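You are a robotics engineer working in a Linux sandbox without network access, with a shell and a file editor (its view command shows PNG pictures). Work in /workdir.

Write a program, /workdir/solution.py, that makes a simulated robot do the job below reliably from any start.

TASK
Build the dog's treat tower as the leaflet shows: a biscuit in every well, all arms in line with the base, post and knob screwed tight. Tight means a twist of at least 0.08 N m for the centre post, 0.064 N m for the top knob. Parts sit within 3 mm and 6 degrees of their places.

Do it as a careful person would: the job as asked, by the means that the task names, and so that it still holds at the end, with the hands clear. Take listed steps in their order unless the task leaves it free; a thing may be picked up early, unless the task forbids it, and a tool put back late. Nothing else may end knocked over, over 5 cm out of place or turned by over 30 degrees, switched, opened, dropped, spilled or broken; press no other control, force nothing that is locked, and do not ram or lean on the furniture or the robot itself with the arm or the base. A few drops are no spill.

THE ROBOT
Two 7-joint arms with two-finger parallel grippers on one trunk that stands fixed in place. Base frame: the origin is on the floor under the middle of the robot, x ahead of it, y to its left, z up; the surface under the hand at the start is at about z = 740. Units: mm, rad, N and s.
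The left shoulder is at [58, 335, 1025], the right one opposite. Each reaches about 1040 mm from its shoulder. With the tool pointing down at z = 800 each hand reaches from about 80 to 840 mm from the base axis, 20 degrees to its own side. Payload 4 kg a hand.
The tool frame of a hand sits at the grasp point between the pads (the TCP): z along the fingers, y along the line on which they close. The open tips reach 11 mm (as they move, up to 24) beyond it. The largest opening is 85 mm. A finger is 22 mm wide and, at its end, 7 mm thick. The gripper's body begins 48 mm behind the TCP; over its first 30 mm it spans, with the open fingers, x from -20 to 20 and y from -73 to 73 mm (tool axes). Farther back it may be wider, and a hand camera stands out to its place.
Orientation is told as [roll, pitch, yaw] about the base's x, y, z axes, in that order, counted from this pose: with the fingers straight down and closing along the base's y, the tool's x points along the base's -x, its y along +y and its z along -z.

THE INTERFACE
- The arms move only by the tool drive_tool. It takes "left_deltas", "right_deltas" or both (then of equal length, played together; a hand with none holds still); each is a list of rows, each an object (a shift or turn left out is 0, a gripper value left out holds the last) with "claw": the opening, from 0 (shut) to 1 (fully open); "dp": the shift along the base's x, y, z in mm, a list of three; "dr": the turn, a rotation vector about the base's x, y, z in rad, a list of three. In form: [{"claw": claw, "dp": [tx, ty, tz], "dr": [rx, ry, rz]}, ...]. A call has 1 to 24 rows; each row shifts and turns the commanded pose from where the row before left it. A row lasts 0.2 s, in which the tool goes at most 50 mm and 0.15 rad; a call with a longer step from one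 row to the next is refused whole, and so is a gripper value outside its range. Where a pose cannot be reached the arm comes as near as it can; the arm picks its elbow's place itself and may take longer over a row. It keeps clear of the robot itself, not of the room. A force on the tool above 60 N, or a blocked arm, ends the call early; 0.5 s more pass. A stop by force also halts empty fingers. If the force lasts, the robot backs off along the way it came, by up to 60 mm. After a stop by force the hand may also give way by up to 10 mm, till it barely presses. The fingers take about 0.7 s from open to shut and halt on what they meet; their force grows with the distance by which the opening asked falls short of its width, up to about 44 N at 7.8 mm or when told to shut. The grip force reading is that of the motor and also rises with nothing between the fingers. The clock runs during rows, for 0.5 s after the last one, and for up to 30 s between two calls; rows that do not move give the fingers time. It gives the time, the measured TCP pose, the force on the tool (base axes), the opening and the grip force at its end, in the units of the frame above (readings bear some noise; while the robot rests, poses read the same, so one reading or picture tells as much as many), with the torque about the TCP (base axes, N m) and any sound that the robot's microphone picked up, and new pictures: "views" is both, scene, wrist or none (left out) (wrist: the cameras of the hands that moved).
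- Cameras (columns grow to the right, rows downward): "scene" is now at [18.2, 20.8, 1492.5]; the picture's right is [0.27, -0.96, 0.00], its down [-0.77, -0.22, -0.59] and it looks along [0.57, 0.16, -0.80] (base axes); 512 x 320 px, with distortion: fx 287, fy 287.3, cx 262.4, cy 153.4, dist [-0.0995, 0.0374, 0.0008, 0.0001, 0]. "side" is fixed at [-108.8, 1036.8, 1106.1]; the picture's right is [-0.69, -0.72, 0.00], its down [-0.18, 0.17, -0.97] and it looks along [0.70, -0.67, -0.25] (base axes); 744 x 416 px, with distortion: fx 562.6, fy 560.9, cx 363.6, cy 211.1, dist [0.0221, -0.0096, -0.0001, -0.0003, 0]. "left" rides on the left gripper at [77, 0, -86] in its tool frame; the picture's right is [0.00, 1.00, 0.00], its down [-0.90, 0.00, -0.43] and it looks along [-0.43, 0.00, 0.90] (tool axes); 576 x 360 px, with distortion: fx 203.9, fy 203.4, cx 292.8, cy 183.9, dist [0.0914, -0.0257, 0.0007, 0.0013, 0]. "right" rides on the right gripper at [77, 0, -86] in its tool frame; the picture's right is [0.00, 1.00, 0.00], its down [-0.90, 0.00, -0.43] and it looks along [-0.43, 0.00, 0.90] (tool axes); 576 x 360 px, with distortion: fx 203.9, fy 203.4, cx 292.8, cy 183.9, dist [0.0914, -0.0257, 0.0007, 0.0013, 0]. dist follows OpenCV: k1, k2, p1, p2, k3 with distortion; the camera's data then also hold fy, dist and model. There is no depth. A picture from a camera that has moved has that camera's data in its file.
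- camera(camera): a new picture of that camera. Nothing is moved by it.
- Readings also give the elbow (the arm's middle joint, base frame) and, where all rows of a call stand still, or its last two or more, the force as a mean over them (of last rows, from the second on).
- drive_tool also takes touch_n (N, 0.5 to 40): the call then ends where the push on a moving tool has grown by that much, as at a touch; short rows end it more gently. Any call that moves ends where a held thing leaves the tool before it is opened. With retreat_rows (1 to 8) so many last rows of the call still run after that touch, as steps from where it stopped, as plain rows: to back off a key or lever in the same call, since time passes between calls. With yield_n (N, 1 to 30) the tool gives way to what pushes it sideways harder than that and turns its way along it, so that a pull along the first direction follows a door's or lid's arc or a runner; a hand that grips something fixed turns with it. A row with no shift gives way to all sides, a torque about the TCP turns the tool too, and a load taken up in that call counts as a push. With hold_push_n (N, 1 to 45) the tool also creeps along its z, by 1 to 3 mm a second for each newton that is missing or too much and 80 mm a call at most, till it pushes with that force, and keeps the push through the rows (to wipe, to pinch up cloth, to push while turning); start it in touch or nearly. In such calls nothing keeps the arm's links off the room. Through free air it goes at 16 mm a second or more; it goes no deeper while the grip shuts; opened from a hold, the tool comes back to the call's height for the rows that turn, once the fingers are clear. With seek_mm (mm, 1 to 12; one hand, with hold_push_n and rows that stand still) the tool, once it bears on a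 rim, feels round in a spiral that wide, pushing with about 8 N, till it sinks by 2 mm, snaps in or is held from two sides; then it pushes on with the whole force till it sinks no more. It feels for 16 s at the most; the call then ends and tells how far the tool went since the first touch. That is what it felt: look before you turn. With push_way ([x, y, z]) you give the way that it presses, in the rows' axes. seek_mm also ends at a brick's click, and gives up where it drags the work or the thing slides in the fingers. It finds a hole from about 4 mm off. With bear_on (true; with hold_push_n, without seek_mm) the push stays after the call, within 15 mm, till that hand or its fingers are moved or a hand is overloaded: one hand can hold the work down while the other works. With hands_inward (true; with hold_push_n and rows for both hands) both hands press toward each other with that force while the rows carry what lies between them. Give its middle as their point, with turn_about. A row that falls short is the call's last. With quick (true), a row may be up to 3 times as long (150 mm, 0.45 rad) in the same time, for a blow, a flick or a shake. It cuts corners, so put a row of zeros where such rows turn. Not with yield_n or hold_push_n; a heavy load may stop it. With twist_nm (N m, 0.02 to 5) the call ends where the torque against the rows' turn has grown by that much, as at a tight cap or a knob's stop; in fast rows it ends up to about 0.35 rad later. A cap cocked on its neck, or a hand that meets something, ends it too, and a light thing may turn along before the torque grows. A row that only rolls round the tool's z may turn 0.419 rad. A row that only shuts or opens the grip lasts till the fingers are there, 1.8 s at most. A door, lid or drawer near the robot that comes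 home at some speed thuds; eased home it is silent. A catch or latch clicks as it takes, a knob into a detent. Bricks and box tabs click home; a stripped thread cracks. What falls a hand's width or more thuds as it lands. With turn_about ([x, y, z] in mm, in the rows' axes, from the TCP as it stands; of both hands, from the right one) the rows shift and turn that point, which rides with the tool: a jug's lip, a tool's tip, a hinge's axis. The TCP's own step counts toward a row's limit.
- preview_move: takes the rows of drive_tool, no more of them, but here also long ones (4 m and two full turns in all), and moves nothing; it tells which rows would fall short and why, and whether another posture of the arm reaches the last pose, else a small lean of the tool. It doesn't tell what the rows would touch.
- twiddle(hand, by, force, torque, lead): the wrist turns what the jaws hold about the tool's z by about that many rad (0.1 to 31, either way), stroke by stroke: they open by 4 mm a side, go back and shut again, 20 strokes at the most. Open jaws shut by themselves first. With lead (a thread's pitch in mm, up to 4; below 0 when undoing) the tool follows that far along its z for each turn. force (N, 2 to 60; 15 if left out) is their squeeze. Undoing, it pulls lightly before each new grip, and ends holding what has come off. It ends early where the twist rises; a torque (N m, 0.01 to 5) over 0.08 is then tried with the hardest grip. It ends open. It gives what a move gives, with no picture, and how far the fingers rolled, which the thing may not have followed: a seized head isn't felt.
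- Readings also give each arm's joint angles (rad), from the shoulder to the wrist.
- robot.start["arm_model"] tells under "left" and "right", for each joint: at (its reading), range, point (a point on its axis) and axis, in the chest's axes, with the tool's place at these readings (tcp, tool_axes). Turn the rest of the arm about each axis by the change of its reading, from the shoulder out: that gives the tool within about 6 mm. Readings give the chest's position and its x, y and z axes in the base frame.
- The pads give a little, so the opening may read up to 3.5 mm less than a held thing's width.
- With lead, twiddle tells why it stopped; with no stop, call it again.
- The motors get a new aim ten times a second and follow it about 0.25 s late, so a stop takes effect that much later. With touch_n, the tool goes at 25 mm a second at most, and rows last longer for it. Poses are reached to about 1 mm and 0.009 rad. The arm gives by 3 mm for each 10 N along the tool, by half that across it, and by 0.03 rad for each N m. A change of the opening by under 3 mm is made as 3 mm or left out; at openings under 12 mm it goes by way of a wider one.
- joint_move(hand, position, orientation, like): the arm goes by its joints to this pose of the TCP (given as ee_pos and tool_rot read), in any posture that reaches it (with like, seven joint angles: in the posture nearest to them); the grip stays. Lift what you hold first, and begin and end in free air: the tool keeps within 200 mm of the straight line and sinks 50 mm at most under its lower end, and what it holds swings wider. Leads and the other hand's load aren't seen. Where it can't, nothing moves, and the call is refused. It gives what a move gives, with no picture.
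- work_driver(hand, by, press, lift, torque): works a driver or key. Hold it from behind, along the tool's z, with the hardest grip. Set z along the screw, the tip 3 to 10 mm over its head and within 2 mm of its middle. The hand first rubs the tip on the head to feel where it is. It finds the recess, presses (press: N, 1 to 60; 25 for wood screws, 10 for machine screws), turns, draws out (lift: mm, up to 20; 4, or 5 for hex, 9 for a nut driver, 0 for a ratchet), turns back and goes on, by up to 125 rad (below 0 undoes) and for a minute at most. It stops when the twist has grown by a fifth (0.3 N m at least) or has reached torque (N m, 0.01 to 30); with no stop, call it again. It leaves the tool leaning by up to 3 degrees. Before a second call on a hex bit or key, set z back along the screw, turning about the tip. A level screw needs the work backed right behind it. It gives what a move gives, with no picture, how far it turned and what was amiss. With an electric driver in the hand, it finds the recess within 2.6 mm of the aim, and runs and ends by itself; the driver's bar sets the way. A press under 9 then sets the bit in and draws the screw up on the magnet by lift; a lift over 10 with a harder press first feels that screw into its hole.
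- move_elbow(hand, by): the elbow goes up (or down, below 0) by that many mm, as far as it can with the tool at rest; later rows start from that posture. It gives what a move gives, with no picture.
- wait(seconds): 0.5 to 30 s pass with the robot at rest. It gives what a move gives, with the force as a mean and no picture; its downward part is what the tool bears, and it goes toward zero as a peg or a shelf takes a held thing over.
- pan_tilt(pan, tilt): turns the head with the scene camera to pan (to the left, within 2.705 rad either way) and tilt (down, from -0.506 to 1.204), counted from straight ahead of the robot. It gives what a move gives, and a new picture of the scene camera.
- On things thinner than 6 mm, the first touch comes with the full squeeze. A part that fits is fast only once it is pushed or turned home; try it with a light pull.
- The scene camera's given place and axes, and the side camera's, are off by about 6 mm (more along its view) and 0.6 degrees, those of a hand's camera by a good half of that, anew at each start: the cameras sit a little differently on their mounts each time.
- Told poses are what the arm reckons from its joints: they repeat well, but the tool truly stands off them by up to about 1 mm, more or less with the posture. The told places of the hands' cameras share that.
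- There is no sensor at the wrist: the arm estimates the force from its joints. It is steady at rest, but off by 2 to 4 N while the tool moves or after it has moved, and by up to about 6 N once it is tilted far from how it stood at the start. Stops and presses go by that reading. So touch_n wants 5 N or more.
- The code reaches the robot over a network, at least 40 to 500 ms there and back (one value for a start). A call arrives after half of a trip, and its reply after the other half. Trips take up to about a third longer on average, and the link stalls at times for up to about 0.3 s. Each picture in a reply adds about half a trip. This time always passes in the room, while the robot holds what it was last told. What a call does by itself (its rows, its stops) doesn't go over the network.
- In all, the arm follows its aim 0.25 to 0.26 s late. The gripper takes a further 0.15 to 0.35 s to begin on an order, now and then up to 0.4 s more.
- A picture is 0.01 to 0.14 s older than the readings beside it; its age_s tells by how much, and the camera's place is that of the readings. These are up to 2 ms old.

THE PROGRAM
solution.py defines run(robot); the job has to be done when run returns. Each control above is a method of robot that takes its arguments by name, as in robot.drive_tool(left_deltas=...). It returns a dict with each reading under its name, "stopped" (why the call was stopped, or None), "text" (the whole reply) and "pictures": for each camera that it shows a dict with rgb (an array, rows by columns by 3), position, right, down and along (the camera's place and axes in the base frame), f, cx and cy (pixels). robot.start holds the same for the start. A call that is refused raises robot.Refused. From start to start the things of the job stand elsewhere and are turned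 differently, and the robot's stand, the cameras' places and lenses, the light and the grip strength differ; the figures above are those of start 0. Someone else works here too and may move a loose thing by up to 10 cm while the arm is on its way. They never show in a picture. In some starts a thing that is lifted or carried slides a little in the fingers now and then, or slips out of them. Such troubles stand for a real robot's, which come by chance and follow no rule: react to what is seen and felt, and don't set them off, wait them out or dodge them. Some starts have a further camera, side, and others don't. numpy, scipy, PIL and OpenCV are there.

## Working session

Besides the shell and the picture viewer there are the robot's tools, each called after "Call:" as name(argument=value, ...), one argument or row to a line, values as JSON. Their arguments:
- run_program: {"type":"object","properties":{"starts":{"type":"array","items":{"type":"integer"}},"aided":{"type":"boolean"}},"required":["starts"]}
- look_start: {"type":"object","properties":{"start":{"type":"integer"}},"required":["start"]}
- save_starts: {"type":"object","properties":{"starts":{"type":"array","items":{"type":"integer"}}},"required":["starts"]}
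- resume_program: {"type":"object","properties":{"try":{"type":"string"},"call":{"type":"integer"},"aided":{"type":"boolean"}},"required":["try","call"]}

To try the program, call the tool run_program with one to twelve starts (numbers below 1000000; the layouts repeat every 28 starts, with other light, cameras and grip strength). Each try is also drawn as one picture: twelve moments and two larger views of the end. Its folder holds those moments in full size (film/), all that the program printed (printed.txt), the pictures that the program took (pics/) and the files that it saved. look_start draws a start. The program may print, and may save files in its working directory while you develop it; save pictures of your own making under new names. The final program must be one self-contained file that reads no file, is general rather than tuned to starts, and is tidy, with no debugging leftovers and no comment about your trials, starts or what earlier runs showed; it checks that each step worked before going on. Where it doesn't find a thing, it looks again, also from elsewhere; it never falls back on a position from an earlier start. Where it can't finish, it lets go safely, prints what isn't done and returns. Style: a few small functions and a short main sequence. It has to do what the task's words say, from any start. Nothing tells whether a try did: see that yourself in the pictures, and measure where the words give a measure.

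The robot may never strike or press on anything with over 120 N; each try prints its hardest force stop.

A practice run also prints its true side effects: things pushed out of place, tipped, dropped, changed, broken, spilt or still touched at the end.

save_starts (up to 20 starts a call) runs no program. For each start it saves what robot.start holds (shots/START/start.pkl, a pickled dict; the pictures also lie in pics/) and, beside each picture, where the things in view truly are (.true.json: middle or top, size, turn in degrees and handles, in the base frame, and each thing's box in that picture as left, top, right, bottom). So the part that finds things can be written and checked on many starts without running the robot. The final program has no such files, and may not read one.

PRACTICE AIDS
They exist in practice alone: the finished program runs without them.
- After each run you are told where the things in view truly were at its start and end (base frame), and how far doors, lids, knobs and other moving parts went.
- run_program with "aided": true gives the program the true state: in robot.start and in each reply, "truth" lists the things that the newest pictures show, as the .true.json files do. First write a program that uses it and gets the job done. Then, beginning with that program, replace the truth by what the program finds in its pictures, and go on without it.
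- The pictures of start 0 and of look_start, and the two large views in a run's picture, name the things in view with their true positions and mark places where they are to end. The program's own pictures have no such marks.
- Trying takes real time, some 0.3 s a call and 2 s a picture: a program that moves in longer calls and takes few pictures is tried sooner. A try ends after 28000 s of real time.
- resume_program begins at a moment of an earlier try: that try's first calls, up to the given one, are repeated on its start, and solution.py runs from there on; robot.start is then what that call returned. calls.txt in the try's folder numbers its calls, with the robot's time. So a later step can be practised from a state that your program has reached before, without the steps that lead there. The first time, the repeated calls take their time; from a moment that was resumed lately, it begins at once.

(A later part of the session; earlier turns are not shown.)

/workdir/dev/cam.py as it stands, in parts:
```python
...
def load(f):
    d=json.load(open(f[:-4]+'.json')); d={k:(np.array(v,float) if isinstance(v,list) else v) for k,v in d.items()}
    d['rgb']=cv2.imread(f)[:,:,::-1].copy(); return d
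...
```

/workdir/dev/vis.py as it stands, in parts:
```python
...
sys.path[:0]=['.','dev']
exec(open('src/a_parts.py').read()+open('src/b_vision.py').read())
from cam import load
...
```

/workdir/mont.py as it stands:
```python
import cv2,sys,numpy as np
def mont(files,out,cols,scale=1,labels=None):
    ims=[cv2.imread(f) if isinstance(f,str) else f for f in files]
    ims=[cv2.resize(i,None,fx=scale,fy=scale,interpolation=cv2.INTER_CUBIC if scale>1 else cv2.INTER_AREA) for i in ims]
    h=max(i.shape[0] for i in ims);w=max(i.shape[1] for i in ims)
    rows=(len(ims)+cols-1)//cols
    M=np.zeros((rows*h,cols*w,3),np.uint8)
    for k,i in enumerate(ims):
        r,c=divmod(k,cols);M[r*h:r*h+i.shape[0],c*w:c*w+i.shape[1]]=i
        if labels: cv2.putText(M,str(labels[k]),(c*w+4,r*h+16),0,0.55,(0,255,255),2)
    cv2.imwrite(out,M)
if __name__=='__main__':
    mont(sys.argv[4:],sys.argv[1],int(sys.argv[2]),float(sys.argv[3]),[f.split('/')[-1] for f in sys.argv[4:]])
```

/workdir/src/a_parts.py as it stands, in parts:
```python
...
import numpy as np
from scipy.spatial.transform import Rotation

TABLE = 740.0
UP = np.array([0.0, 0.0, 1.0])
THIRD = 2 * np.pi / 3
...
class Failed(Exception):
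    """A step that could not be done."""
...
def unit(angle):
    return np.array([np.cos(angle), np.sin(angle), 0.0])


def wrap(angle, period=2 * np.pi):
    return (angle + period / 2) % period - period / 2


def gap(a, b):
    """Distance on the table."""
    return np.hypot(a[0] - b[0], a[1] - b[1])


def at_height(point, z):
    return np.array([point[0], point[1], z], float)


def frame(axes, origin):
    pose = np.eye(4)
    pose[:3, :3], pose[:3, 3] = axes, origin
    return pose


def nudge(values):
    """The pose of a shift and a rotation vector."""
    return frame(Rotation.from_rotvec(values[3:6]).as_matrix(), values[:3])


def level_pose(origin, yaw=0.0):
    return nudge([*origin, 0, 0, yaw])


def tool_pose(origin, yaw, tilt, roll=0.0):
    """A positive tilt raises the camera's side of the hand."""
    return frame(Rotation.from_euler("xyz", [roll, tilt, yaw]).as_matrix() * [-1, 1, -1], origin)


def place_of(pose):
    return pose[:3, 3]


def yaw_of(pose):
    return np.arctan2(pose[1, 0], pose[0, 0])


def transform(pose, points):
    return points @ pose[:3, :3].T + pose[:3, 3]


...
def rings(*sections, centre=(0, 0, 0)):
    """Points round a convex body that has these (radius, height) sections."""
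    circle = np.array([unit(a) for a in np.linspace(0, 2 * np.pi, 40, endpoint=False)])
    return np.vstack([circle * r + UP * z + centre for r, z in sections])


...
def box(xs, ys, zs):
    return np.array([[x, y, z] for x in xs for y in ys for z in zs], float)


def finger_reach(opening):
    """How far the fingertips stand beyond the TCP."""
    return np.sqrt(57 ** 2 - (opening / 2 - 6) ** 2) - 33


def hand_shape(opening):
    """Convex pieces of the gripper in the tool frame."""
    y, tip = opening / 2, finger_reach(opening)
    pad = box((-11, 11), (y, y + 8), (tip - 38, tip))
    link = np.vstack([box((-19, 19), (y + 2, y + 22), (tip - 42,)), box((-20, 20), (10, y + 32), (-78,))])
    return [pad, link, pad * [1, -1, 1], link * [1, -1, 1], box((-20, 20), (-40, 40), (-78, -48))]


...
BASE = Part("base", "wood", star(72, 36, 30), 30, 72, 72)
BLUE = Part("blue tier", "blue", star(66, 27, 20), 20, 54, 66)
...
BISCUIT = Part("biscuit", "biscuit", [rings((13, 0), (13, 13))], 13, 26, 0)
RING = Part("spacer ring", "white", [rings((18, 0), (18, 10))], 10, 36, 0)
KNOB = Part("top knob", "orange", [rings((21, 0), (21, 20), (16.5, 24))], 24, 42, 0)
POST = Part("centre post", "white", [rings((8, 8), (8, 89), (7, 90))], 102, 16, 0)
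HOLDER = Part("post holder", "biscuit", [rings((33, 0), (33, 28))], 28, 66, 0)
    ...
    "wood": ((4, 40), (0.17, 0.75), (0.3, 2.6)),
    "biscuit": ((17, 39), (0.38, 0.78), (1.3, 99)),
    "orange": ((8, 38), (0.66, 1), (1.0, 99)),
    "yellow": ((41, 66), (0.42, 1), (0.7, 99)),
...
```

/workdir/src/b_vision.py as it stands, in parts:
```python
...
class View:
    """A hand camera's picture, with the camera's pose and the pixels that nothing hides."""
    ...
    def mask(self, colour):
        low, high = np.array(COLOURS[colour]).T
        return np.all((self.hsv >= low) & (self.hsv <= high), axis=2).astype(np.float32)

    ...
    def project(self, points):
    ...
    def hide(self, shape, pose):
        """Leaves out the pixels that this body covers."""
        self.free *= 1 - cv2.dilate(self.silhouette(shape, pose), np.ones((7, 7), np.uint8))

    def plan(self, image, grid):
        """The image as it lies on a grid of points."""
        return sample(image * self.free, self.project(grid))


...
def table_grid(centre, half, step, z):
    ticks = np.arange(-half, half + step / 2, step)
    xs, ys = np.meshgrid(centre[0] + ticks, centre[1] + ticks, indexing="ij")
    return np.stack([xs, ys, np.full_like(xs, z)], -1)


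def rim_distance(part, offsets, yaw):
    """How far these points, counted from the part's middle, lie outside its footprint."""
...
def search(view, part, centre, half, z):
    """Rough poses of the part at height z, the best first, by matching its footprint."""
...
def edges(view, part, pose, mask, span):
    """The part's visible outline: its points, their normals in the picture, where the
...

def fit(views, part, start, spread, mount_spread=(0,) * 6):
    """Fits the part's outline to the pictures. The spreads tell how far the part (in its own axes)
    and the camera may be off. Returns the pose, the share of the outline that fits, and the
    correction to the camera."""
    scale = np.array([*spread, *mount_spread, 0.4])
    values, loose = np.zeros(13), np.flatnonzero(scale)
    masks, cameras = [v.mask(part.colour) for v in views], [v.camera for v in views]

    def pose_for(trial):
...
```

View /workdir/v/a.png

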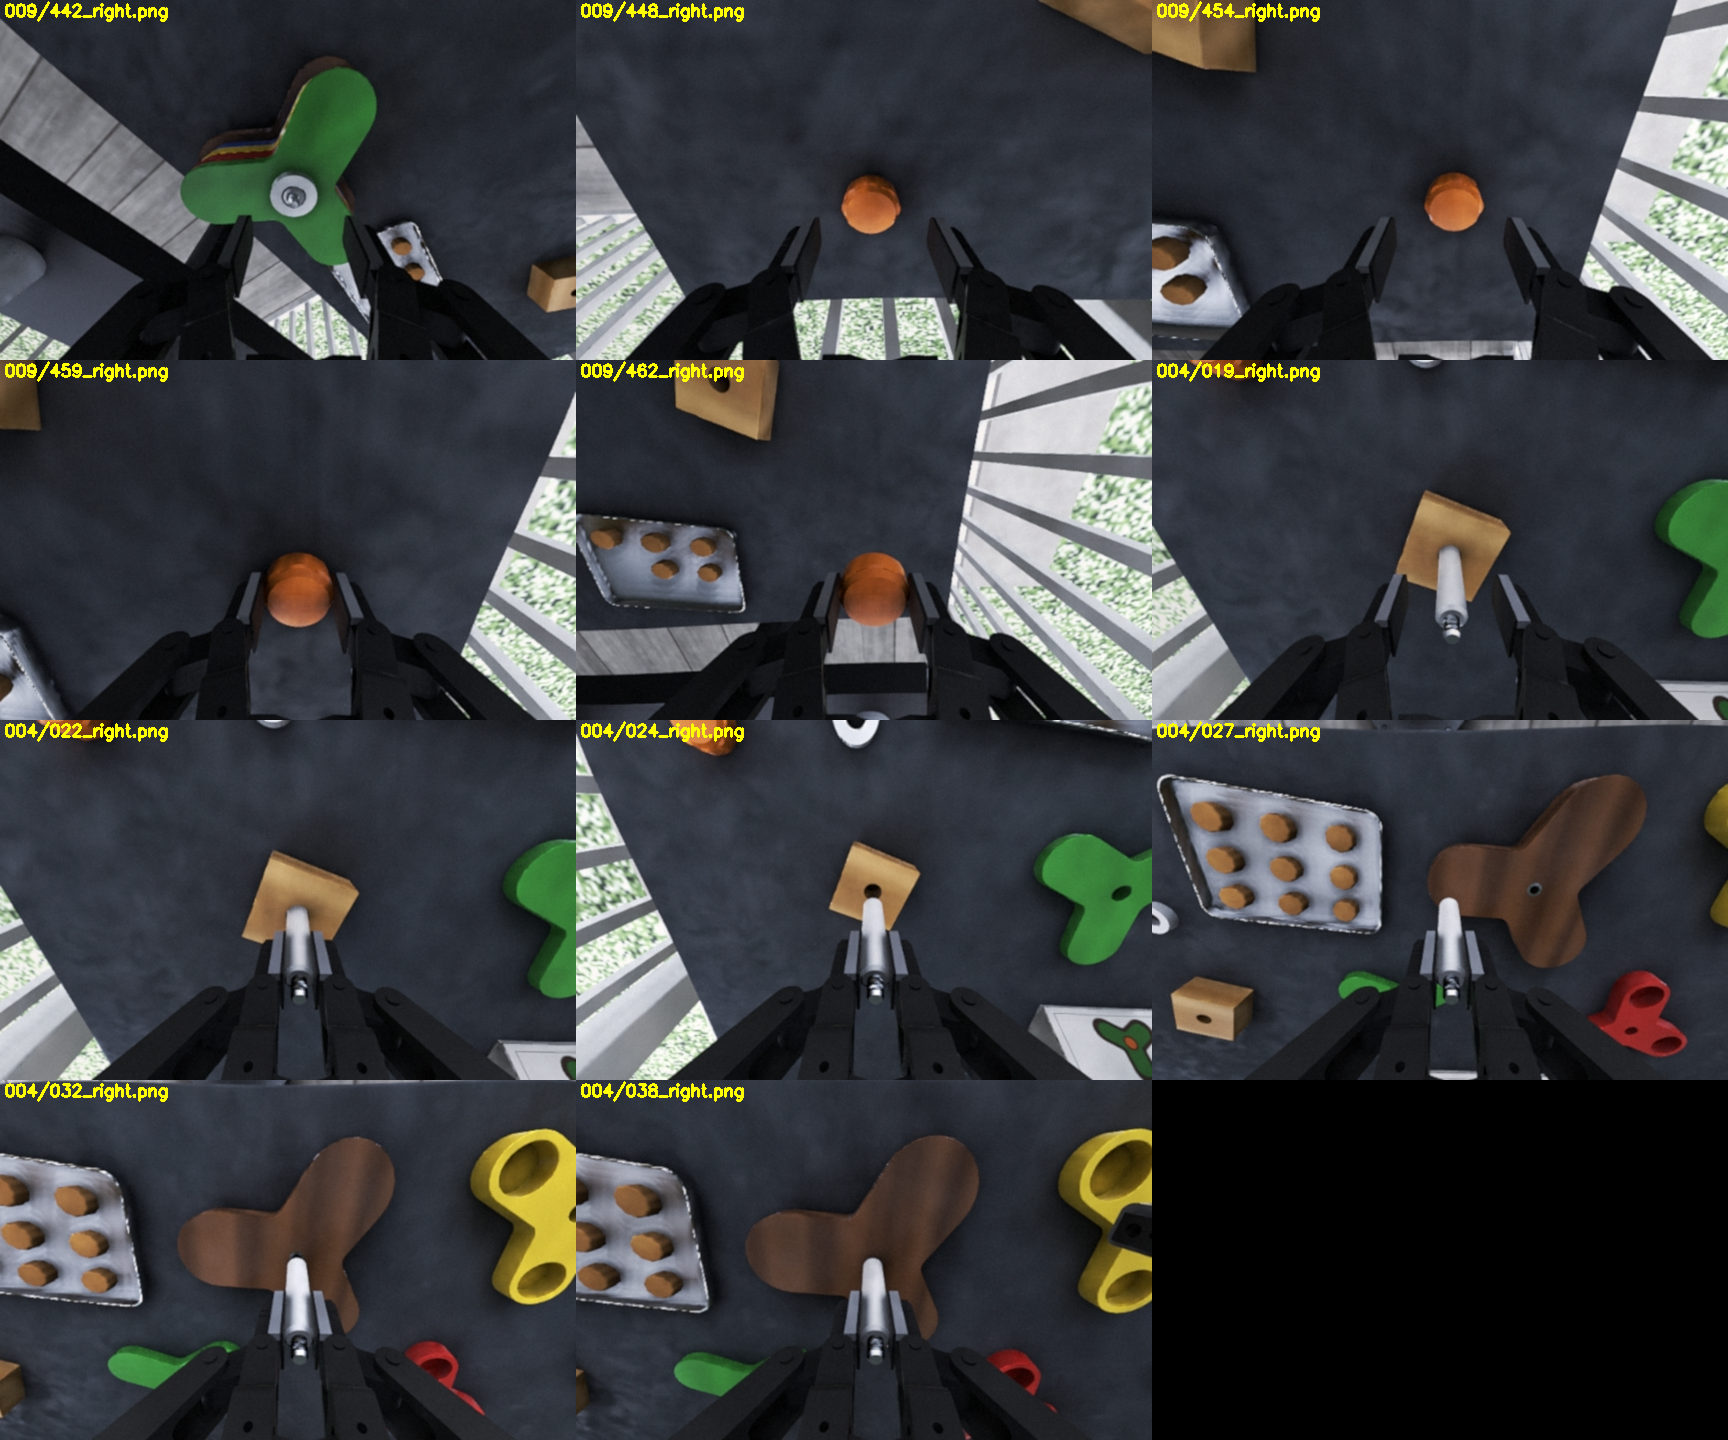

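View /workdir/v/b.png

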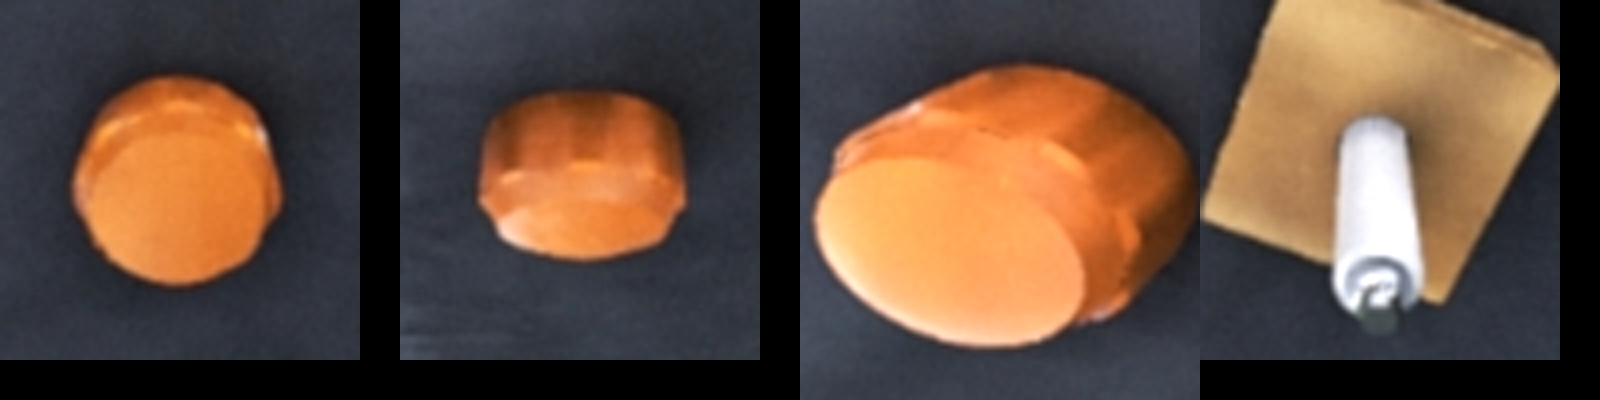

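```bash
cd /workdir && python3 - <<'E'
import re
a=open('src/a_parts.py').read()
a=a.replace('''def hand_shape(opening):
    """Convex pieces of the gripper in the tool frame."""
    y, tip = opening / 2, finger_reach(opening)
    pad = box((-11, 11), (y, y + 8), (tip - 38, tip))
    link = np.vstack([box((-19, 19), (y + 2, y + 22), (tip - 42,)), box((-20, 20), (10, y + 32), (-78,))])
    return [pad, link, pad * [1, -1, 1], link * [1, -1, 1], box((-20, 20), (-40, 40), (-78, -48))]
''','''def finger_shape(opening):
    """Convex pieces of the pads and their links, in the tool frame."""
    y, tip = opening / 2, finger_reach(opening)
    pad = np.vstack([box((-11, 11), (y, y + 7), (tip,)), box((-11, 11), (y, y + 12), (tip - 38,))])
    link = np.vstack([box((-17, 17), (y + 3, y + 24), (tip - 44,)), box((-20, 20), (14, y + 32), (-78,))])
    return [pad, link, pad * [1, -1, 1], link * [1, -1, 1]]


def hand_points(opening):
    """Points all over the fingers, the gripper's body and the camera, in the tool frame."""
    pieces = finger_shape(opening) + [box((-45, 45), (-45, 45), (-78, -160)), box((45, 102), (-25, 25), (-68, -120))]
    return np.unique([a + t * (b - a) for piece in pieces for a in piece for b in piece for t in (0.25, 0.5, 1)], axis=0)


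def shaft(bottom):
    """The white length of the post from this height above its lower end."""
    return [rings((8, bottom), (8, 89), (7, 90))]
''')
a=a.replace('[rings((21, 0), (21, 20), (16.5, 24))]','[rings((20.3, 0), (20.3, 18)), rings((19, 18), (17, 24))]').replace('[rings((8, 8), (8, 89), (7, 90))], 102','shaft(8), 102')
a=a.replace('"biscuit": ((17, 39), (0.38, 0.78), (1.3, 99))','"biscuit": ((19, 39), (0.38, 0.8), (1.3, 99))').replace('"orange": ((8, 38), (0.66, 1), (1.0, 99))','"orange": ((8, 36), (0.6, 1), (1.0, 99))')
open('src/a_parts.py','w').write(a)
b=open('src/b_vision.py').read()
b=b.replace('hand_shape','finger_shape')
i=b.index('def fit(')
b=b[:i]+'''def fit(views, parts, start, spread, mount_spread=(0,) * 6):
    """Fits the outlines of parts that share one pose to the pictures. The spreads tell how far
    that pose (in its own axes) and the camera may be off."""
    scale = np.array([*spread, *mount_spread, 0.4])
    values, loose = np.zeros(13), np.flatnonzero(scale)
    pairs = [(view, part, view.mask(part.colour)) for view in views for part in parts]
    cameras = [view.camera for view in views]

    def pose_for(trial):
        for view, camera in zip(views, cameras):
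            view.camera = camera @ nudge(trial[6:12])
        return start @ nudge(trial)

    def misses(trial):
        move = pose_for(trial) @ np.linalg.inv(pose)
        return np.concatenate([((found - view.project(transform(move, points))) * normals).sum(axis=1) - trial[12]
                               for (view, _, _), (points, normals, found, _) in zip(pairs, outlines)])

    for span in (12, 12, 8, 5, 3, 2, 2):
        pose = pose_for(values)
        outlines = [edges(view, part, pose, mask, span) for view, part, mask in pairs]
        clarity = np.concatenate([outline[3] for outline in outlines])
        for _ in range(3):
            miss = misses(values)
            slopes = np.array([(miss - misses(values + 0.01 * scale * np.eye(13)[k])) / 0.01 for k in loose])
            weighted = slopes * clarity / (1 + (miss * 4 / span) ** 2)
            step = np.linalg.solve(weighted @ slopes.T + np.eye(len(loose)),
                                   weighted @ miss - values[loose] / scale[loose])
            values[loose] += step * scale[loose]
    good = np.sum((np.abs(misses(values)) < 1.3) & (clarity > 0.3))
    pose_for(np.zeros(13))
    fit.last = values, miss, clarity  # DBG
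    return Fit(start @ nudge(values), good / max(len(clarity), 20), good, nudge(values[6:12]))


# The pose found, the share and the number of outline points that agree, and the camera's correction.
Fit = namedtuple("Fit", "pose share points mount")
ON_TABLE = (8, 8, 0, 0, 0, 0.1)


def spot(view, part, centre, half):
    """Poses of such parts that lie loose in the picture, the clearest first."""
    floor = TABLE + (4 if part in (BISCUIT, POST) else 0)
    model = POST._replace(shape=shaft(24)) if part is POST else part
    fits = [fit([view], [model], level_pose(at_height(place_of(pose), floor), yaw_of(pose)), ON_TABLE)
            for pose in search(view, HOLDER if part is POST else part, centre, half, TABLE)]
    fits.sort(key=lambda found: -found.share)
    return [found.pose for found in fits if found.share > 0.55 and 350 < place_of(found.pose)[0] < 1050]


def clutter(view, centre, half):
    """Points round the centre where the picture shows something other than bare table."""
    grid = table_grid(centre, half, 4.0, TABLE + 10)
    return grid[view.plan(1 - view.mask("table"), grid) > 0.5]

'''
b=b.replace("part in (BISCUIT, POST)","part is BISCUIT or part is POST")
open('src/b_vision.py','w').write(b)
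E
cat > src/c_arm.py <<'E'

# ---------------------------------------------------------------- moving

TRAVEL = 920.0          # TCP height at which a hand and its load clear all parts
WRIST = 309.4           # from the TCP back to the wrist
STRETCH = 720.0         # from the shoulder to the wrist at most
ROLL = 2.6              # how far the last joint may turn either way


class Arm:
    def __init__(self, robot, name, readings):
        self.robot, self.name, self.readings = robot, name, readings
        self.side = 1 if name == "left" else -1
        self.shoulder = np.array(readings["chest position"]) + [58, 335 * self.side, 0]
        self.offset = np.zeros(3)       # from the TCP that the readings tell to the one that the camera tells
        self.mount_error = np.eye(4)
        self.table_colour = None
        self.load = None                # the part in the fingers
        self.hold = None                # its pose in the tool frame
        self.origin = None              # the place, yaw and tilt at which it was taken

    def reading(self, key):
        return np.array(self.readings[f"{self.name}_{key}"], float)

    @property
    def place(self):
        return self.reading("ee_pos") + self.offset

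    @property
    def tilt(self):
        return self.reading("tool_rot")[1]

    @property
    def yaw(self):
        """The tool's yaw, counted through whole turns by the last joint."""
        rough = self.outward(self.place) - self.side * self.reading("joint angles")[6]
        return rough + wrap(self.reading("tool_rot")[2] - rough)

    @property
    def pose(self):
        return tool_pose(self.place, self.yaw, self.tilt, self.reading("tool_rot")[0])

    def outward(self, point):
        """The yaw that has the camera on the far side and the last joint in its middle."""
        return np.arctan2(point[1] - self.shoulder[1], point[0] - self.shoulder[0]) + self.side * np.pi

    def nearest_yaw(self, point, yaw, period=2 * np.pi):
        return self.outward(point) + wrap(yaw - self.outward(point), period)

    def reaches(self, place, yaw, tilt):
        wrist = transform(tool_pose(place, yaw, tilt), -WRIST * UP)
        return np.linalg.norm(wrist - self.shoulder) < STRETCH and abs(yaw - self.outward(place)) < ROLL + 0.1

    def within_reach(self, place, yaw, tilt):
        """The place, drawn toward the shoulder as far as needed."""
        inward = at_height(self.shoulder - place, 0) / gap(self.shoulder, place)
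        return next((place + inward * d for d in range(0, 400, 5) if self.reaches(place + inward * d, yaw, tilt)), place)

    def drive(self, rows, **options):
        """Plays the rows; tells whether something stopped them."""
        for first in range(0, len(rows), 24):
            self.readings.update(self.robot.drive_tool(**{f"{self.name}_deltas": rows[first:first + 24]}, **options))
            if self.readings["stopped"]:
                dbg('stop', self.readings["stopped"][:90], self.place.round(1), self.reading('wrist_force'), self.reading('grip_width')) if 'touch_n' not in options else 0  # DBG
                break
        if self.load and self.reading("grip_width") < self.load.width - (2.2 if self.load is BISCUIT else 7):
            name, self.load = self.load.name, None
            raise Failed(f"the {name} has left the fingers")
        return bool(self.readings["stopped"])

    def rows_to(self, place, yaw, tilt, step):
        shift, turn = place - self.place, np.array([yaw - self.yaw, tilt - self.tilt])
        count = int(np.ceil(max(1, np.linalg.norm(shift) / step, np.linalg.norm(turn) / 0.135)))
        poses = [self.pose] + [tool_pose(place, *([yaw, tilt] - turn * k / count)) for k in range(count - 1, -1, -1)]
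        return [{"dp": (shift / count).tolist(), "dr": Rotation.from_matrix(b[:3, :3] @ a[:3, :3].T).as_rotvec().tolist()}
                for a, b in zip(poses, poses[1:])]

    def go(self, place, yaw=None, tilt=None, within=4.0, step=45):
        """A straight move through free air, corrected until it is within so many mm."""
        yaw, tilt = self.yaw if yaw is None else yaw, self.tilt if tilt is None else tilt
        for _ in range(3):
            self.drive(self.rows_to(place, yaw, tilt, step))
            if gap(self.place, place) < within and abs(self.place[2] - place[2]) < max(within, 1.5):
                return
        if np.linalg.norm(self.place - place) > 5:
            raise Failed(f"the {self.name} hand does not get to {np.round(place)}")

    def lower(self, depth, step=5.0):
        """Goes straight down; tells whether it touched something on the way."""
        count = int(np.ceil(depth / step))
        return self.drive([{"dp": [0, 0, -depth / count]}] * count, touch_n=8)

    def rise(self):
        if self.place[2] < TRAVEL - 5:
            self.go(self.within_reach(at_height(self.place, TRAVEL), self.yaw, self.tilt))

    def travel(self, place, yaw, tilt, within=4.0):
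        """Goes up, across and down to the place."""
        self.rise()
        if place[2] < TRAVEL:
            self.go(self.within_reach(at_height(place, TRAVEL), yaw, tilt), yaw, tilt)
        self.go(place, yaw, tilt, within)

    def park(self):
        place = self.shoulder + [340, 110 * self.side, -45]
        self.travel(place, self.outward(place), 0.35)

    def grip(self, opening):
        self.drive([{"claw": opening / 85}])

    def release(self, opening):
        self.load = None
        self.grip(opening)

    def look(self):
        picture = self.robot.camera(camera=self.name)["pictures"][self.name]
        view = View(picture, self.reading("grip_width"), self.mount_error, self.table_colour)
        self.table_colour = view.table_colour
        self.offset = place_of(view.tool) - self.reading("ee_pos")
        return view

    def look_at(self, point, height=TRAVEL + 10, turn=0.0):
        """A picture with the tool at this height, pointing at the point."""
        yaw = self.outward(point) + turn
        for tilt in np.arange(0.35, 0.9, 0.05):
            place = at_height(point + unit(yaw) * (height - point[2]) * np.tan(tilt), height)
            if self.reaches(place, yaw, tilt):
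                break
        self.travel(self.within_reach(place, yaw, tilt), yaw, tilt)
        return self.look()

E
cat > src/d_pick.py <<'E'

# ---------------------------------------------------------------- finding and taking

SURVEY = [(620, 290, 0.0), (780, 300, 0.0), (500, 330, 0.0), (620, 0, 0.0), (640, 560, 0.0), (620, 250, 1.2),
          (620, 250, -1.2)]         # x, y toward the arm's own side, and turn of the hand


class Tower:
    """The base's pose and what has been put on it."""

    def __init__(self):
        self.pose, self.layers, self.has_post = None, [(BASE, 0.0)], False

    @property
    def top(self):
        part, z = self.layers[-1]
        return TABLE + z + part.height

    def point(self, z, arm=0, radius=0.0):
        return at_height(place_of(self.pose) + unit(yaw_of(self.pose) + arm * THIRD) * radius, z)

    def parts(self):
        """The parts as they look in the base's frame."""
        layers = self.layers + [(POST._replace(shape=shaft(min(self.top - POST_HOME, 88))), POST_HOME - TABLE)] * self.has_post
        return [part._replace(shape=[piece + UP * z for piece in part.shape]) for part, z in layers]

    def obstacles(self):
        """Points on its tops."""
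        points = [np.zeros((0, 3))]
        for part, z in self.layers + [(POST, POST_HOME - TABLE)] * self.has_post if self.pose is not None else []:
            grid = table_grid(place_of(self.pose), 112, 4.0, TABLE + z + part.height)
            points.append(grid[rim_distance(part, grid - place_of(self.pose), yaw_of(self.pose)) < 2])
        return np.vstack(points)


def find(arm, part, tower, hint=None):
    """A close picture of a loose part and the poses of all such parts in it."""
    def poses_in(view, centre, half):
        if tower.has_post:
            view.hide([piece for layer in tower.parts() for piece in layer.shape], tower.pose)
        return spot(view, part, centre, half)

    def hints():
        if hint is not None:
            yield hint
        for x, y, turn in SURVEY:
            point = np.array([x, y * arm.side, TABLE])
            yield from map(place_of, poses_in(arm.look_at(point, 1030, turn), point, 440)[:2])

    arm.grip(85)
    for point in hints():
        view = arm.look_at(at_height(point, TABLE), TRAVEL + (50 if part.arm or part is POST else 10))
        poses = poses_in(view, point, 240)
        if poses:
            return view, poses
    raise Failed(f"no {part.name} is to be seen")


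def calibrate(arm, pose):
    """Finds how the camera sits on the hand, by turning the hand over the base. Returns the base's pose."""
    centre = arm.within_reach(at_height(place_of(pose), TRAVEL + 15), arm.outward(place_of(pose)), 0)
    views = []
    for turn, drop in ((0.8, 0), (2.35, 55), (-0.8, 55), (-2.35, 0)):
        arm.go(centre - UP * drop, arm.outward(centre) + turn, 0, within=1)
        views.append(arm.look())
    found = fit(views, [BASE], pose, (8, 8, 0.5, 0, 0, 0.1), (3, 3, 4, 0.006, 0.006, 0.006))
    found = found._replace(mount=found.mount) if found.share > 0.75 else None
    dbg('calib', fit.last[0].round(3), found and found.share, 'rms', np.sqrt(np.average(np.minimum(fit.last[1]**2,1), weights=fit.last[2])).round(2))  # DBG
    if not found:
        raise Failed("the pictures of the base do not agree")
    arm.mount_error = arm.mount_error @ found.mount
    return level_pose(at_height(place_of(found.pose), TABLE), yaw_of(found.pose))


def grasp_place(part, pose, yaw, tilt):
    """Where the TCP goes to take the part; a plate is taken by its arm that points along yaw."""
    tip = finger_reach(part.width)
    way = tool_pose(np.zeros(3), yaw, tilt)[:3, 2]
    if part is POST:
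        return place_of(pose) + UP * 70 - way * 5
    spare = {BASE.name: 10, BISCUIT.name: 4, KNOB.name: 5}.get(part.name, 2)
    pads = place_of(pose) + unit(yaw) * {0: 0, BLUE.arm: 41, BASE.arm: 56}[part.arm]
    return at_height(pads - way * (tip - 8), pads[2] + spare + tip * np.cos(tilt) + 11 * np.sin(tilt))


def open_width(part):
    return min(85, part.width + (16 if part is BISCUIT else 22))


def clearance(place, yaw, tilt, opening, obstacles):
    """The least room between the hand and obstacles, given as points on their tops."""
    hand, room = transform(tool_pose(place, yaw, tilt), hand_points(opening)), 99.0
    for top in np.unique(obstacles[:, 2]):
        low = hand[hand[:, 2] < top + 6, :2]
        if len(low):
            room = min(room, cKDTree(obstacles[obstacles[:, 2] == top, :2]).query(low)[0].min())
    return room


def obstacles_round(view, part, pose, others, tower):
    """What the hand has to miss when it takes this part."""
    centre = place_of(pose)
    if part is BISCUIT:
        points = np.vstack([np.zeros((0, 3))] + [rings((13, 13), centre=place_of(other)) for other in others])
    else:
        free = view.free.copy()
        view.hide([piece * [1.12, 1.12, 1] for piece in part.shape] if part is not POST else [rings((50, 0), (50, 102))], pose)
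        points = clutter(view, centre, 160) + UP * 20
        view.free = free
    return np.vstack([points, tower.obstacles()])


def plan_grasp(arm, part, pose, obstacles, least_tilt=0.0):
    """The yaw and tilt that reach the part with room to spare, as upright as may be, and their cost."""
    centre, options = place_of(pose), []
    turns = yaw_of(pose) + THIRD * np.arange(3) if part.arm else arm.outward(centre) + np.arange(-1.6, 1.7, 0.2)
    for yaw in (arm.nearest_yaw(centre, turn) for turn in turns):
        for tilt in np.arange(0.35 if part.arm else least_tilt, 0.9, 0.05):
            place = grasp_place(part, pose, yaw, tilt)
            if arm.reaches(at_height(place, TRAVEL), yaw, tilt):
                room = clearance(place, yaw, tilt, open_width(part), obstacles)
                options.append((tilt + 0.1 * abs(yaw - arm.outward(centre)) - 0.1 * min(room, 12), yaw, tilt, room))
                break
    if not options:
        raise Failed(f"the {part.name} is out of reach")
    dbg('grasp', part.name, centre.round(), np.round(min(options), 2))  # DBG
    return min(options)[:3]


def close_on(arm, part, pose, yaw, tilt):
    """Goes over the part, looks whether it is still there, goes down and shuts the fingers on it."""
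    model = POST._replace(shape=shaft(24)) if part is POST else part
    pose = level_pose(place_of(pose), yaw)
    arm.grip(open_width(part))
    arm.travel(grasp_place(part, pose, yaw, tilt) + UP * (60 if part is POST else 40), yaw, tilt)
    found = fit([arm.look()], [model], pose, ON_TABLE if part.arm else (8, 8, 0, 0, 0, 0))
    dbg('hover', part.name, round(found.share, 2), (place_of(found.pose) - place_of(pose)).round(1), off_truth(part, found.pose), round(fit.last[0][12], 2))  # DBG
    if found.share < 0.45 or gap(place_of(found.pose), place_of(pose)) > 8:
        raise Failed(f"the {part.name} is not where it was")
    yaw = arm.nearest_yaw(place_of(pose), yaw_of(found.pose))
    place = grasp_place(part, found.pose, yaw, tilt)
    arm.go(place + UP * (50 if part is POST else 28), yaw, tilt, within=0.7)
    if arm.lower(arm.place[2] - place[2]) and arm.place[2] > place[2] + 3:
        raise Failed(f"the fingers met something above the {part.name}")
    arm.grip(part.width - 3.5 if part is BISCUIT else 0)
    dbg('grip', arm.reading('grip_width'), arm.reading('grip_force'), (arm.place - place).round(1))  # DBG
    if not -(2.2 if part is BISCUIT else 5) < arm.reading("grip_width") - part.width < 3:
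        raise Failed(f"the fingers have not got the {part.name}")
    arm.load, arm.hold, arm.origin = part, np.linalg.inv(arm.pose) @ found.pose, (arm.place, yaw, tilt)
    arm.hold[1, 3] = 0


def take(arm, part, tower, hints, least_tilt=0.0):
    """Finds such a part and lifts it. Of several, the one nearest to the tower is taken first."""
    view, poses = find(arm, part, tower, hints.get(part.name))
    if part is not BISCUIT:
        poses = poses[:1]
    plans = []
    for pose in sorted(poses, key=lambda pose: gap(place_of(pose), place_of(tower.pose)))[:3]:
        obstacles = obstacles_round(view, part, pose, [other for other in poses if other is not pose], tower)
        cost, yaw, tilt = plan_grasp(arm, part, pose, obstacles, least_tilt)
        plans.append((cost + 0.1 * len(plans), yaw, tilt, pose))
    _, yaw, tilt, pose = min(plans, key=lambda plan: plan[0])
    hints[part.name] = np.mean([place_of(pose) for pose in poses], axis=0)
    close_on(arm, part, pose, yaw, tilt)
    arm.go(arm.place + UP * 35, step=15)
    arm.rise()


def plan_slide(arms, pose, blocked):
    """A free straight way for the base to a place that both hands reach upright: its shift and turn."""
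    def cost(shift, turn):
        far = max(gap(place_of(pose) + shift, arm.shoulder) for arm in arms)
        return max(far - 640, 0) + 0.1 * np.linalg.norm(shift) + 20 * abs(turn)

    def is_free(shift, turn):
        return place_of(pose)[0] + shift[0] > 490 and all(
            rim_distance(BASE, blocked - place_of(pose) - shift * t, yaw_of(pose) + turn * t).min() > 6 + 12 * t
            for t in np.linspace(0.1, 1, 8))

    moves = [(np.array([x, y, 0.0]), turn) for x in range(-280, 1, 20) for y in range(-160, 161, 20)
             for turn in (-0.5, -0.25, 0, 0.25, 0.5)]
    moves = sorted((move for move in moves if cost(*move) < cost(np.zeros(3), 0) - 10), key=lambda move: cost(*move))
    return next((move for move in moves if is_free(*move)), None)


def set_up_base(arms, tower, hints):
    """Finds the base and, if it stands too far off, slides it nearer."""
    arm = arms[0]
    hints[BASE.name] = place_of(tower.pose) if tower.pose is not None else np.array([620.0, 60.0, TABLE])
    tower.pose = find(arm, BASE, Tower(), hints[BASE.name])[1][0]
    tower.pose = calibrate(arm, tower.pose)
    centre = place_of(tower.pose)
    if max(gap(centre, each.shoulder) for each in arms) < 665:
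        return
    view = arm.look_at(centre - [110, 0, 0], 1040)
    grid = table_grid(centre, 400, 5.0, TABLE + 10)
    blocked = grid[view.plan(view.mask("table"), grid) < 0.5]
    blocked = blocked[rim_distance(BASE, blocked - centre, yaw_of(tower.pose)) > 16]
    move = plan_slide(arms, tower.pose, blocked)
    dbg('slide', centre.round(), move)  # DBG
    if move:
        _, yaw, tilt = plan_grasp(arm, BASE, tower.pose, blocked + UP * 20)
        close_on(arm, BASE, tower.pose, yaw, tilt)
        goal = level_pose(place_of(arm.pose @ arm.hold) + move[0], arm.yaw + move[1])
        arm.go(place_for(arm, place_of(goal), arm.yaw + move[1], tilt), arm.yaw + move[1], tilt, step=10)
        tower.pose = level_pose(at_height(place_of(arm.pose @ arm.hold), TABLE), yaw_of(arm.pose @ arm.hold))
        arm.release(85)

E
cat > src/e_build.py <<'E'

# ---------------------------------------------------------------- building

POST_HOME = TABLE + 22          # height of the post's lower end when it is screwed home
PITCH = 1.25
CATCH = 3.0                     # a threaded part sinks by this much when it has found its place
FEELING = [(0, 0)] + [tuple(unit(a)[:2] * r) for r, n in ((1.5, 6), (3.0, 12)) for a in np.arange(n) * 2 * np.pi / n]


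def place_for(arm, point, yaw, tilt):
    """Where the TCP goes to have the load's origin at the point."""
    return point - transform(tool_pose(np.zeros(3), yaw, tilt), place_of(arm.hold))


def levelling_tilt(arm):
    return np.arctan2(arm.hold[0, 2], -arm.hold[2, 2])


def check_load(arm, view):
    """Sees how the load sits in the fingers now, and hides it in the picture."""
    spread = (4, 1, 2, 0.004, 0.06, 0.02) if arm.load.arm else (2, 0.7, 1, 0, 0.02, 0)
    found = fit([view], [arm.load], view.tool @ arm.hold, spread)
    dbg('load', arm.load.name, round(found.share, 2), fit.last[0][[0, 1, 2, 3, 4, 5, 12]].round(2), off_truth(arm.load, found.pose))  # DBG
    if found.share > 0.35:
        arm.hold = np.linalg.inv(view.tool) @ found.pose
    view.hide(arm.load.shape, view.tool @ arm.hold)


def check_tower(view, tower):
    """Brings the tower's pose up to date; it is searched for if it has moved."""
    top, z = next((part, z) for part, z in reversed(tower.layers) if part.arm)
    for pose in [tower.pose] + search(view, top, place_of(tower.pose), 240, TABLE + z)[:1]:
        found = fit([view], tower.parts(), level_pose(at_height(place_of(pose), TABLE), yaw_of(pose)), ON_TABLE)
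        share = fit([view], [top], found.pose @ nudge([0, 0, z, 0, 0, 0]), (0.5, 0.5, 0, 0, 0, 0.02)).share
        dbg('tower', found.points, round(share, 2), (place_of(found.pose) - place_of(tower.pose)).round(1)[:2], round(wrap(yaw_of(found.pose) - yaw_of(tower.pose), THIRD), 3), off_truth(BASE, found.pose))  # DBG
        if share > 0.55 and found.points > 50:
            turn = wrap(yaw_of(found.pose) - yaw_of(tower.pose), THIRD)
            tower.pose = level_pose(place_of(found.pose), yaw_of(tower.pose) + turn)
            return
    raise Failed("the tower is not to be seen")


def bring(arm, tower, yaw):
    """Carries the load up to the tower and looks at both."""
    tilt = levelling_tilt(arm)
    place = at_height(place_for(arm, tower.point(0), yaw, tilt) + unit(yaw) * (85 if arm.load.arm else 45), TRAVEL)
    arm.travel(arm.within_reach(place, yaw, tilt), yaw, tilt)
    view = arm.look()
    check_load(arm, view)
    check_tower(view, tower)


def hover(arm, point, yaw, look=True):
    """Holds the load level, with its origin at the point and turned to yaw."""
    for looking in (True, False)[not look:]:
        tilt = levelling_tilt(arm)
        tool_yaw = yaw - yaw_of(tool_pose(np.zeros(3), 0, tilt) @ arm.hold)
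        place = place_for(arm, point, tool_yaw, tilt)
        if gap(place, arm.place) > 20:
            arm.travel(place + UP * 8, tool_yaw, tilt)
        elif not looking:
            arm.go(place, tool_yaw, tilt, within=0.6)
        if looking:
            check_load(arm, arm.look())


def load_height(arm):
    return place_of(arm.pose @ arm.hold)[2]


def thread_on(arm, part, tower):
    """Lowers a plate or the ring over the post onto the top layer."""
    def heading():
        return arm.nearest_yaw(tower.point(0), yaw_of(tower.pose), THIRD) if part.arm else arm.outward(tower.point(0))

    bring(arm, tower, heading())
    for shift in FEELING[:9]:
        hover(arm, tower.point(POST_HOME + POST.height + 4) + [*shift, 0], heading())
        dbg('over', (place_of(arm.pose @ arm.hold) - tower.point(0))[:2].round(1))  # DBG
        arm.lower(load_height(arm) - tower.top + 2)
        dbg('down', round(load_height(arm) - tower.top, 1), arm.reading('wrist_force'))  # DBG
        if load_height(arm) < tower.top + 4:
            arm.release(open_width(part) - 6)
            return
        arm.go(arm.place + UP * (POST_HOME + POST.height + 8 - load_height(arm)), step=15)
    raise Failed(f"the {part.name} does not go over the post")


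def start_thread(arm, tower, entry):
    """Feels for the place where the load sinks into its thread, which begins at this height."""
    yaw = arm.outward(tower.point(0))
    bring(arm, tower, yaw)
    hover(arm, tower.point(entry + 7) + unit(yaw + np.pi / 2) * 11, yaw)
    if not arm.lower(16, step=3):
        raise Failed(f"nothing bears the {arm.load.name}")
    rim = load_height(arm)
    dbg('rim', round(rim - entry, 1))  # DBG
    for shift in FEELING:
        arm.go(arm.place + UP * (rim + 4 - load_height(arm)))
        hover(arm, tower.point(rim + 4) + [*shift, 0], yaw, look=False)
        over = (place_of(arm.pose @ arm.hold) - tower.point(0))[:2].round(1)  # DBG
        arm.lower(12, step=3)
        dbg('feel', over, round(load_height(arm) - rim, 1), arm.reading('wrist_force'))  # DBG
        if -CATCH - 3 < load_height(arm) - rim < -CATCH + 1.2:
            arm.release(open_width(arm.load))
            return
    raise Failed(f"the {arm.load.name} does not find its thread")

E
cat > src/z_dbg.py <<'E'

import pickle
class Spy:
    def __init__(s, robot): s.r=robot; s.truth=None; s.clock=0; s.n=0
    def __getattr__(s,k):
        a=getattr(s.r,k)
        if not callable(a) or k=='Refused': return a
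        def f(**kw):
            r=a(**kw); s.n+=1
            if r.get('truth') is not None and r.get('pictures'): s.truth=r['truth']
            if 'clock' in r: s.clock=r['clock']
            return r
        return f
def dbg(*a):
    print(f'[{SPY.n} {SPY.clock:.0f}]',*[str(x).replace('  ',' ') for x in a])
def off_truth(part,pose):
    out=[]
    for t in SPY.truth or []:
        if part.name in t['name']:
            a=np.radians(t['yaw']+90); c=np.array([*t['centre'][:2],t['foot_top_z'][0]])
            if part.arm: c=c-unit(a)*(18 if 'base' in t['name'] else 16.5)
            out.append((gap(c,place_of(pose)),(place_of(pose)-c).round(1).tolist(),round(np.degrees(wrap(yaw_of(pose)-a,THIRD)),1) if part.arm else '',t['tilt']))
    return 'T'+' '.join(map(str,min(out)[1:])) if out else ''
np.set_printoptions(suppress=True,linewidth=200)
main_run=run
def run(robot):
    global SPY
    SPY=Spy(robot); main_run(SPY)
E
cat > src/f_main.py <<'E'

def run(robot):
    readings = dict(robot.start)
    left, right = arms = [Arm(robot, name, readings) for name in ("left", "right")]
    tower, hints = Tower(), {}
    right.park()
    set_up_base(arms, tower, hints)
    left.park()
    tower.pose = calibrate(right, find(right, BASE, Tower(), place_of(tower.pose))[1][0])
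    dbg(off_truth(BASE, tower.pose))
    take(right, POST, tower, hints)
    start_thread(right, tower, TABLE + 30)
    check_tower(right.look_at(tower.point(tower.top), 960), tower)
    dbg(tower.pose[:3,3], yaw_of(tower.pose), right.mount_error.round(4).tolist(), right.table_colour)
E
sed -i 's/^from scipy.spatial.transform import Rotation/from scipy.spatial import cKDTree\nfrom scipy.spatial.transform import Rotation/' src/a_parts.py
cat > build.py <<'E'
import sys,glob
final=len(sys.argv)>1 and sys.argv[1]=='final'
src=''.join(open(f).read() for f in sorted(glob.glob('src/*.py')) if not(final and 'z_dbg' in f))
if final: src=''.join(l for l in src.splitlines(True) if '# DBG' not in l)
open('solution.py','w').write(src.rstrip()+'\n'); compile(src,'s','exec'); print(len(src.splitlines()),'lines')
E
python3 build.py; python3 -c "
import pickle;s=pickle.load(open('shots/9/start.pkl','rb'));print([k for k in s]); print(s['pictures']['left'].keys())"
```

```text
815 lines
['stopped', 'text', 'clock', 'left_ee_pos', 'left_tool_rot', 'left_wrist_force', 'left_wrist_torque', 'left_grip_width', 'left_grip_force', 'left_joint angles', 'left_elbow', 'right_ee_pos', 'right_tool_rot', 'right_wrist_force', 'right_wrist_torque', 'right_grip_width', 'right_grip_force', 'right_joint angles', 'right_elbow', 'chest position', 'chest axes', 'head pan, tilt', 'pictures', 'arm_model']
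dict_keys(['position', 'right', 'down', 'along', 'f', 'cx', 'cy', 'fy', 'dist', 'model', 'age_s', 'rgb'])
```

Call:
run_program(
  starts=[9],
  aided=true,
)

```text
start 9: the program crashed; ended at 88 s after 48 calls; force stops 0; side effects: none; picture: runs/013_start9/film.png
truly, at the start (base frame, mm): puzzle base middle [743.0, 126.0, 755.0], turned 179.0 degrees; blue tier middle [592.0, 590.0, 750.0], turned 43.0 degrees; round biscuit middle [521.0, -57.0, 750.0], turned -83.0 degrees; round biscuit middle [528.0, -113.0, 750.0], turned -66.0 degrees; round biscuit middle [535.0, -169.0, 750.0], turned -49.0 degrees; yellow tier middle [566.0, 330.0, 750.0], turned -83.0 degrees; round biscuit middle [561.0, -52.0, 750.0], turned -43.0 degrees; round biscuit middle [568.0, -108.0, 750.0], turned -26.0 degrees; round biscuit middle [574.0, -164.0, 750.0], turned -9.0 degrees; red tier middle [783.0, 343.0, 750.0], turned -174.0 degrees; round biscuit middle [600.0, -47.0, 750.0], turned -3.0 degrees; round biscuit middle [607.0, -103.0, 750.0], turned 14.0 degrees; round biscuit middle [614.0, -159.0, 750.0], turned 31.0 degrees; green cover middle [786.0, -127.0, 746.0], turned -70.0 degrees; spacer ring middle [846.0, -281.0, 745.0], turned 104.0 degrees; centre post middle [704.0, -295.0, 795.0], turned -96.0 degrees
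truly, at the end (base frame, mm): puzzle base middle [569.0, 85.0, 755.0], turned 160.0 degrees; blue tier middle [592.0, 590.0, 750.0], turned 43.0 degrees; round biscuit middle [521.0, -57.0, 750.0], turned -83.0 degrees; round biscuit middle [528.0, -113.0, 750.0], turned -66.0 degrees; round biscuit middle [535.0, -169.0, 750.0], turned -49.0 degrees; yellow tier middle [566.0, 330.0, 750.0], turned -83.0 degrees; round biscuit middle [561.0, -52.0, 750.0], turned -43.0 degrees; round biscuit middle [568.0, -108.0, 750.0], turned -26.0 degrees; round biscuit middle [574.0, -164.0, 750.0], turned -9.0 degrees; red tier middle [783.0, 343.0, 750.0], turned -174.0 degrees; round biscuit middle [600.0, -47.0, 750.0], turned -3.0 degrees; round biscuit middle [607.0, -103.0, 750.0], turned 14.0 degrees; round biscuit middle [614.0, -159.0, 750.0], turned 31.0 degrees; green cover middle [786.0, -127.0, 746.0], turned -70.0 degrees; spacer ring middle [846.0, -281.0, 745.0], turned 104.0 degrees; centre post middle [704.0, -295.0, 795.0], turned -96.0 degrees
[13 27] calib [-2.869 4.61 -0.017 0.   0.  -0.003 -2.602 1.269 0.093 -0.007 0.001 0.001 -0.115] 0.9733333333333334 rms 0.35
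[15 32] slide [744. 145. 740.] (array([-180., -40.,  0.]), -0.5)
[15 32] grasp base [744. 145. 740.] [-0.82 2.59 0.35 68.82]
[19 37] hover base 0.96 [-0.4 -0.  0. ] T[-0.1, 0.7, 0.0] -0.7 0 -0.17
[23 43] grip 71.9 31.9 [-0.4 0.6 0.6]
Traceback (most recent call last):
  File "solution.py", line 815, in run
    SPY=Spy(robot); main_run(SPY)
                    ~~~~~~~~^^^^^
  File "solution.py", line 782, in run
    tower.pose = calibrate(right, find(right, BASE, Tower(), place_of(tower.pose))[1][0])
                                  ~~~~^^^^^^^^^^^^^^^^^^^^^^^^^^^^^^^^^^^^^^^^^^^^
  File "solution.py", line 512, in find
    raise Failed(f"no {part.name} is to be seen")
<run_path>.Failed: no base is to be seen
```

```bash
cd /workdir && ls runs/013_start9/pics/*.png | tr '\n' ' '; python3 mont.py v/a.png 4 0.7 $(ls runs/013_start9/pics/*.png | grep -v 000_ | head -16)
```

```text
runs/013_start9/pics/000_left.png runs/013_start9/pics/000_right.png runs/013_start9/pics/000_scene.png runs/013_start9/pics/000_side.png runs/013_start9/pics/007_left.png runs/013_start9/pics/009_left.png runs/013_start9/pics/012_left.png runs/013_start9/pics/015_left.png runs/013_start9/pics/017_left.png runs/013_start9/pics/020_left.png runs/013_start9/pics/025_left.png runs/013_start9/pics/039_right.png runs/013_start9/pics/042_right.png runs/013_start9/pics/044_right.png runs/013_start9/pics/047_right.png runs/013_start9/pics/049_right.png runs/013_start9/pics/052_right.png runs/013_start9/pics/054_right.png runs/013_start9/pics/057_right.png runs/013_start9/pics/059_right.png runs/013_start9/pics/062_right.png 
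```

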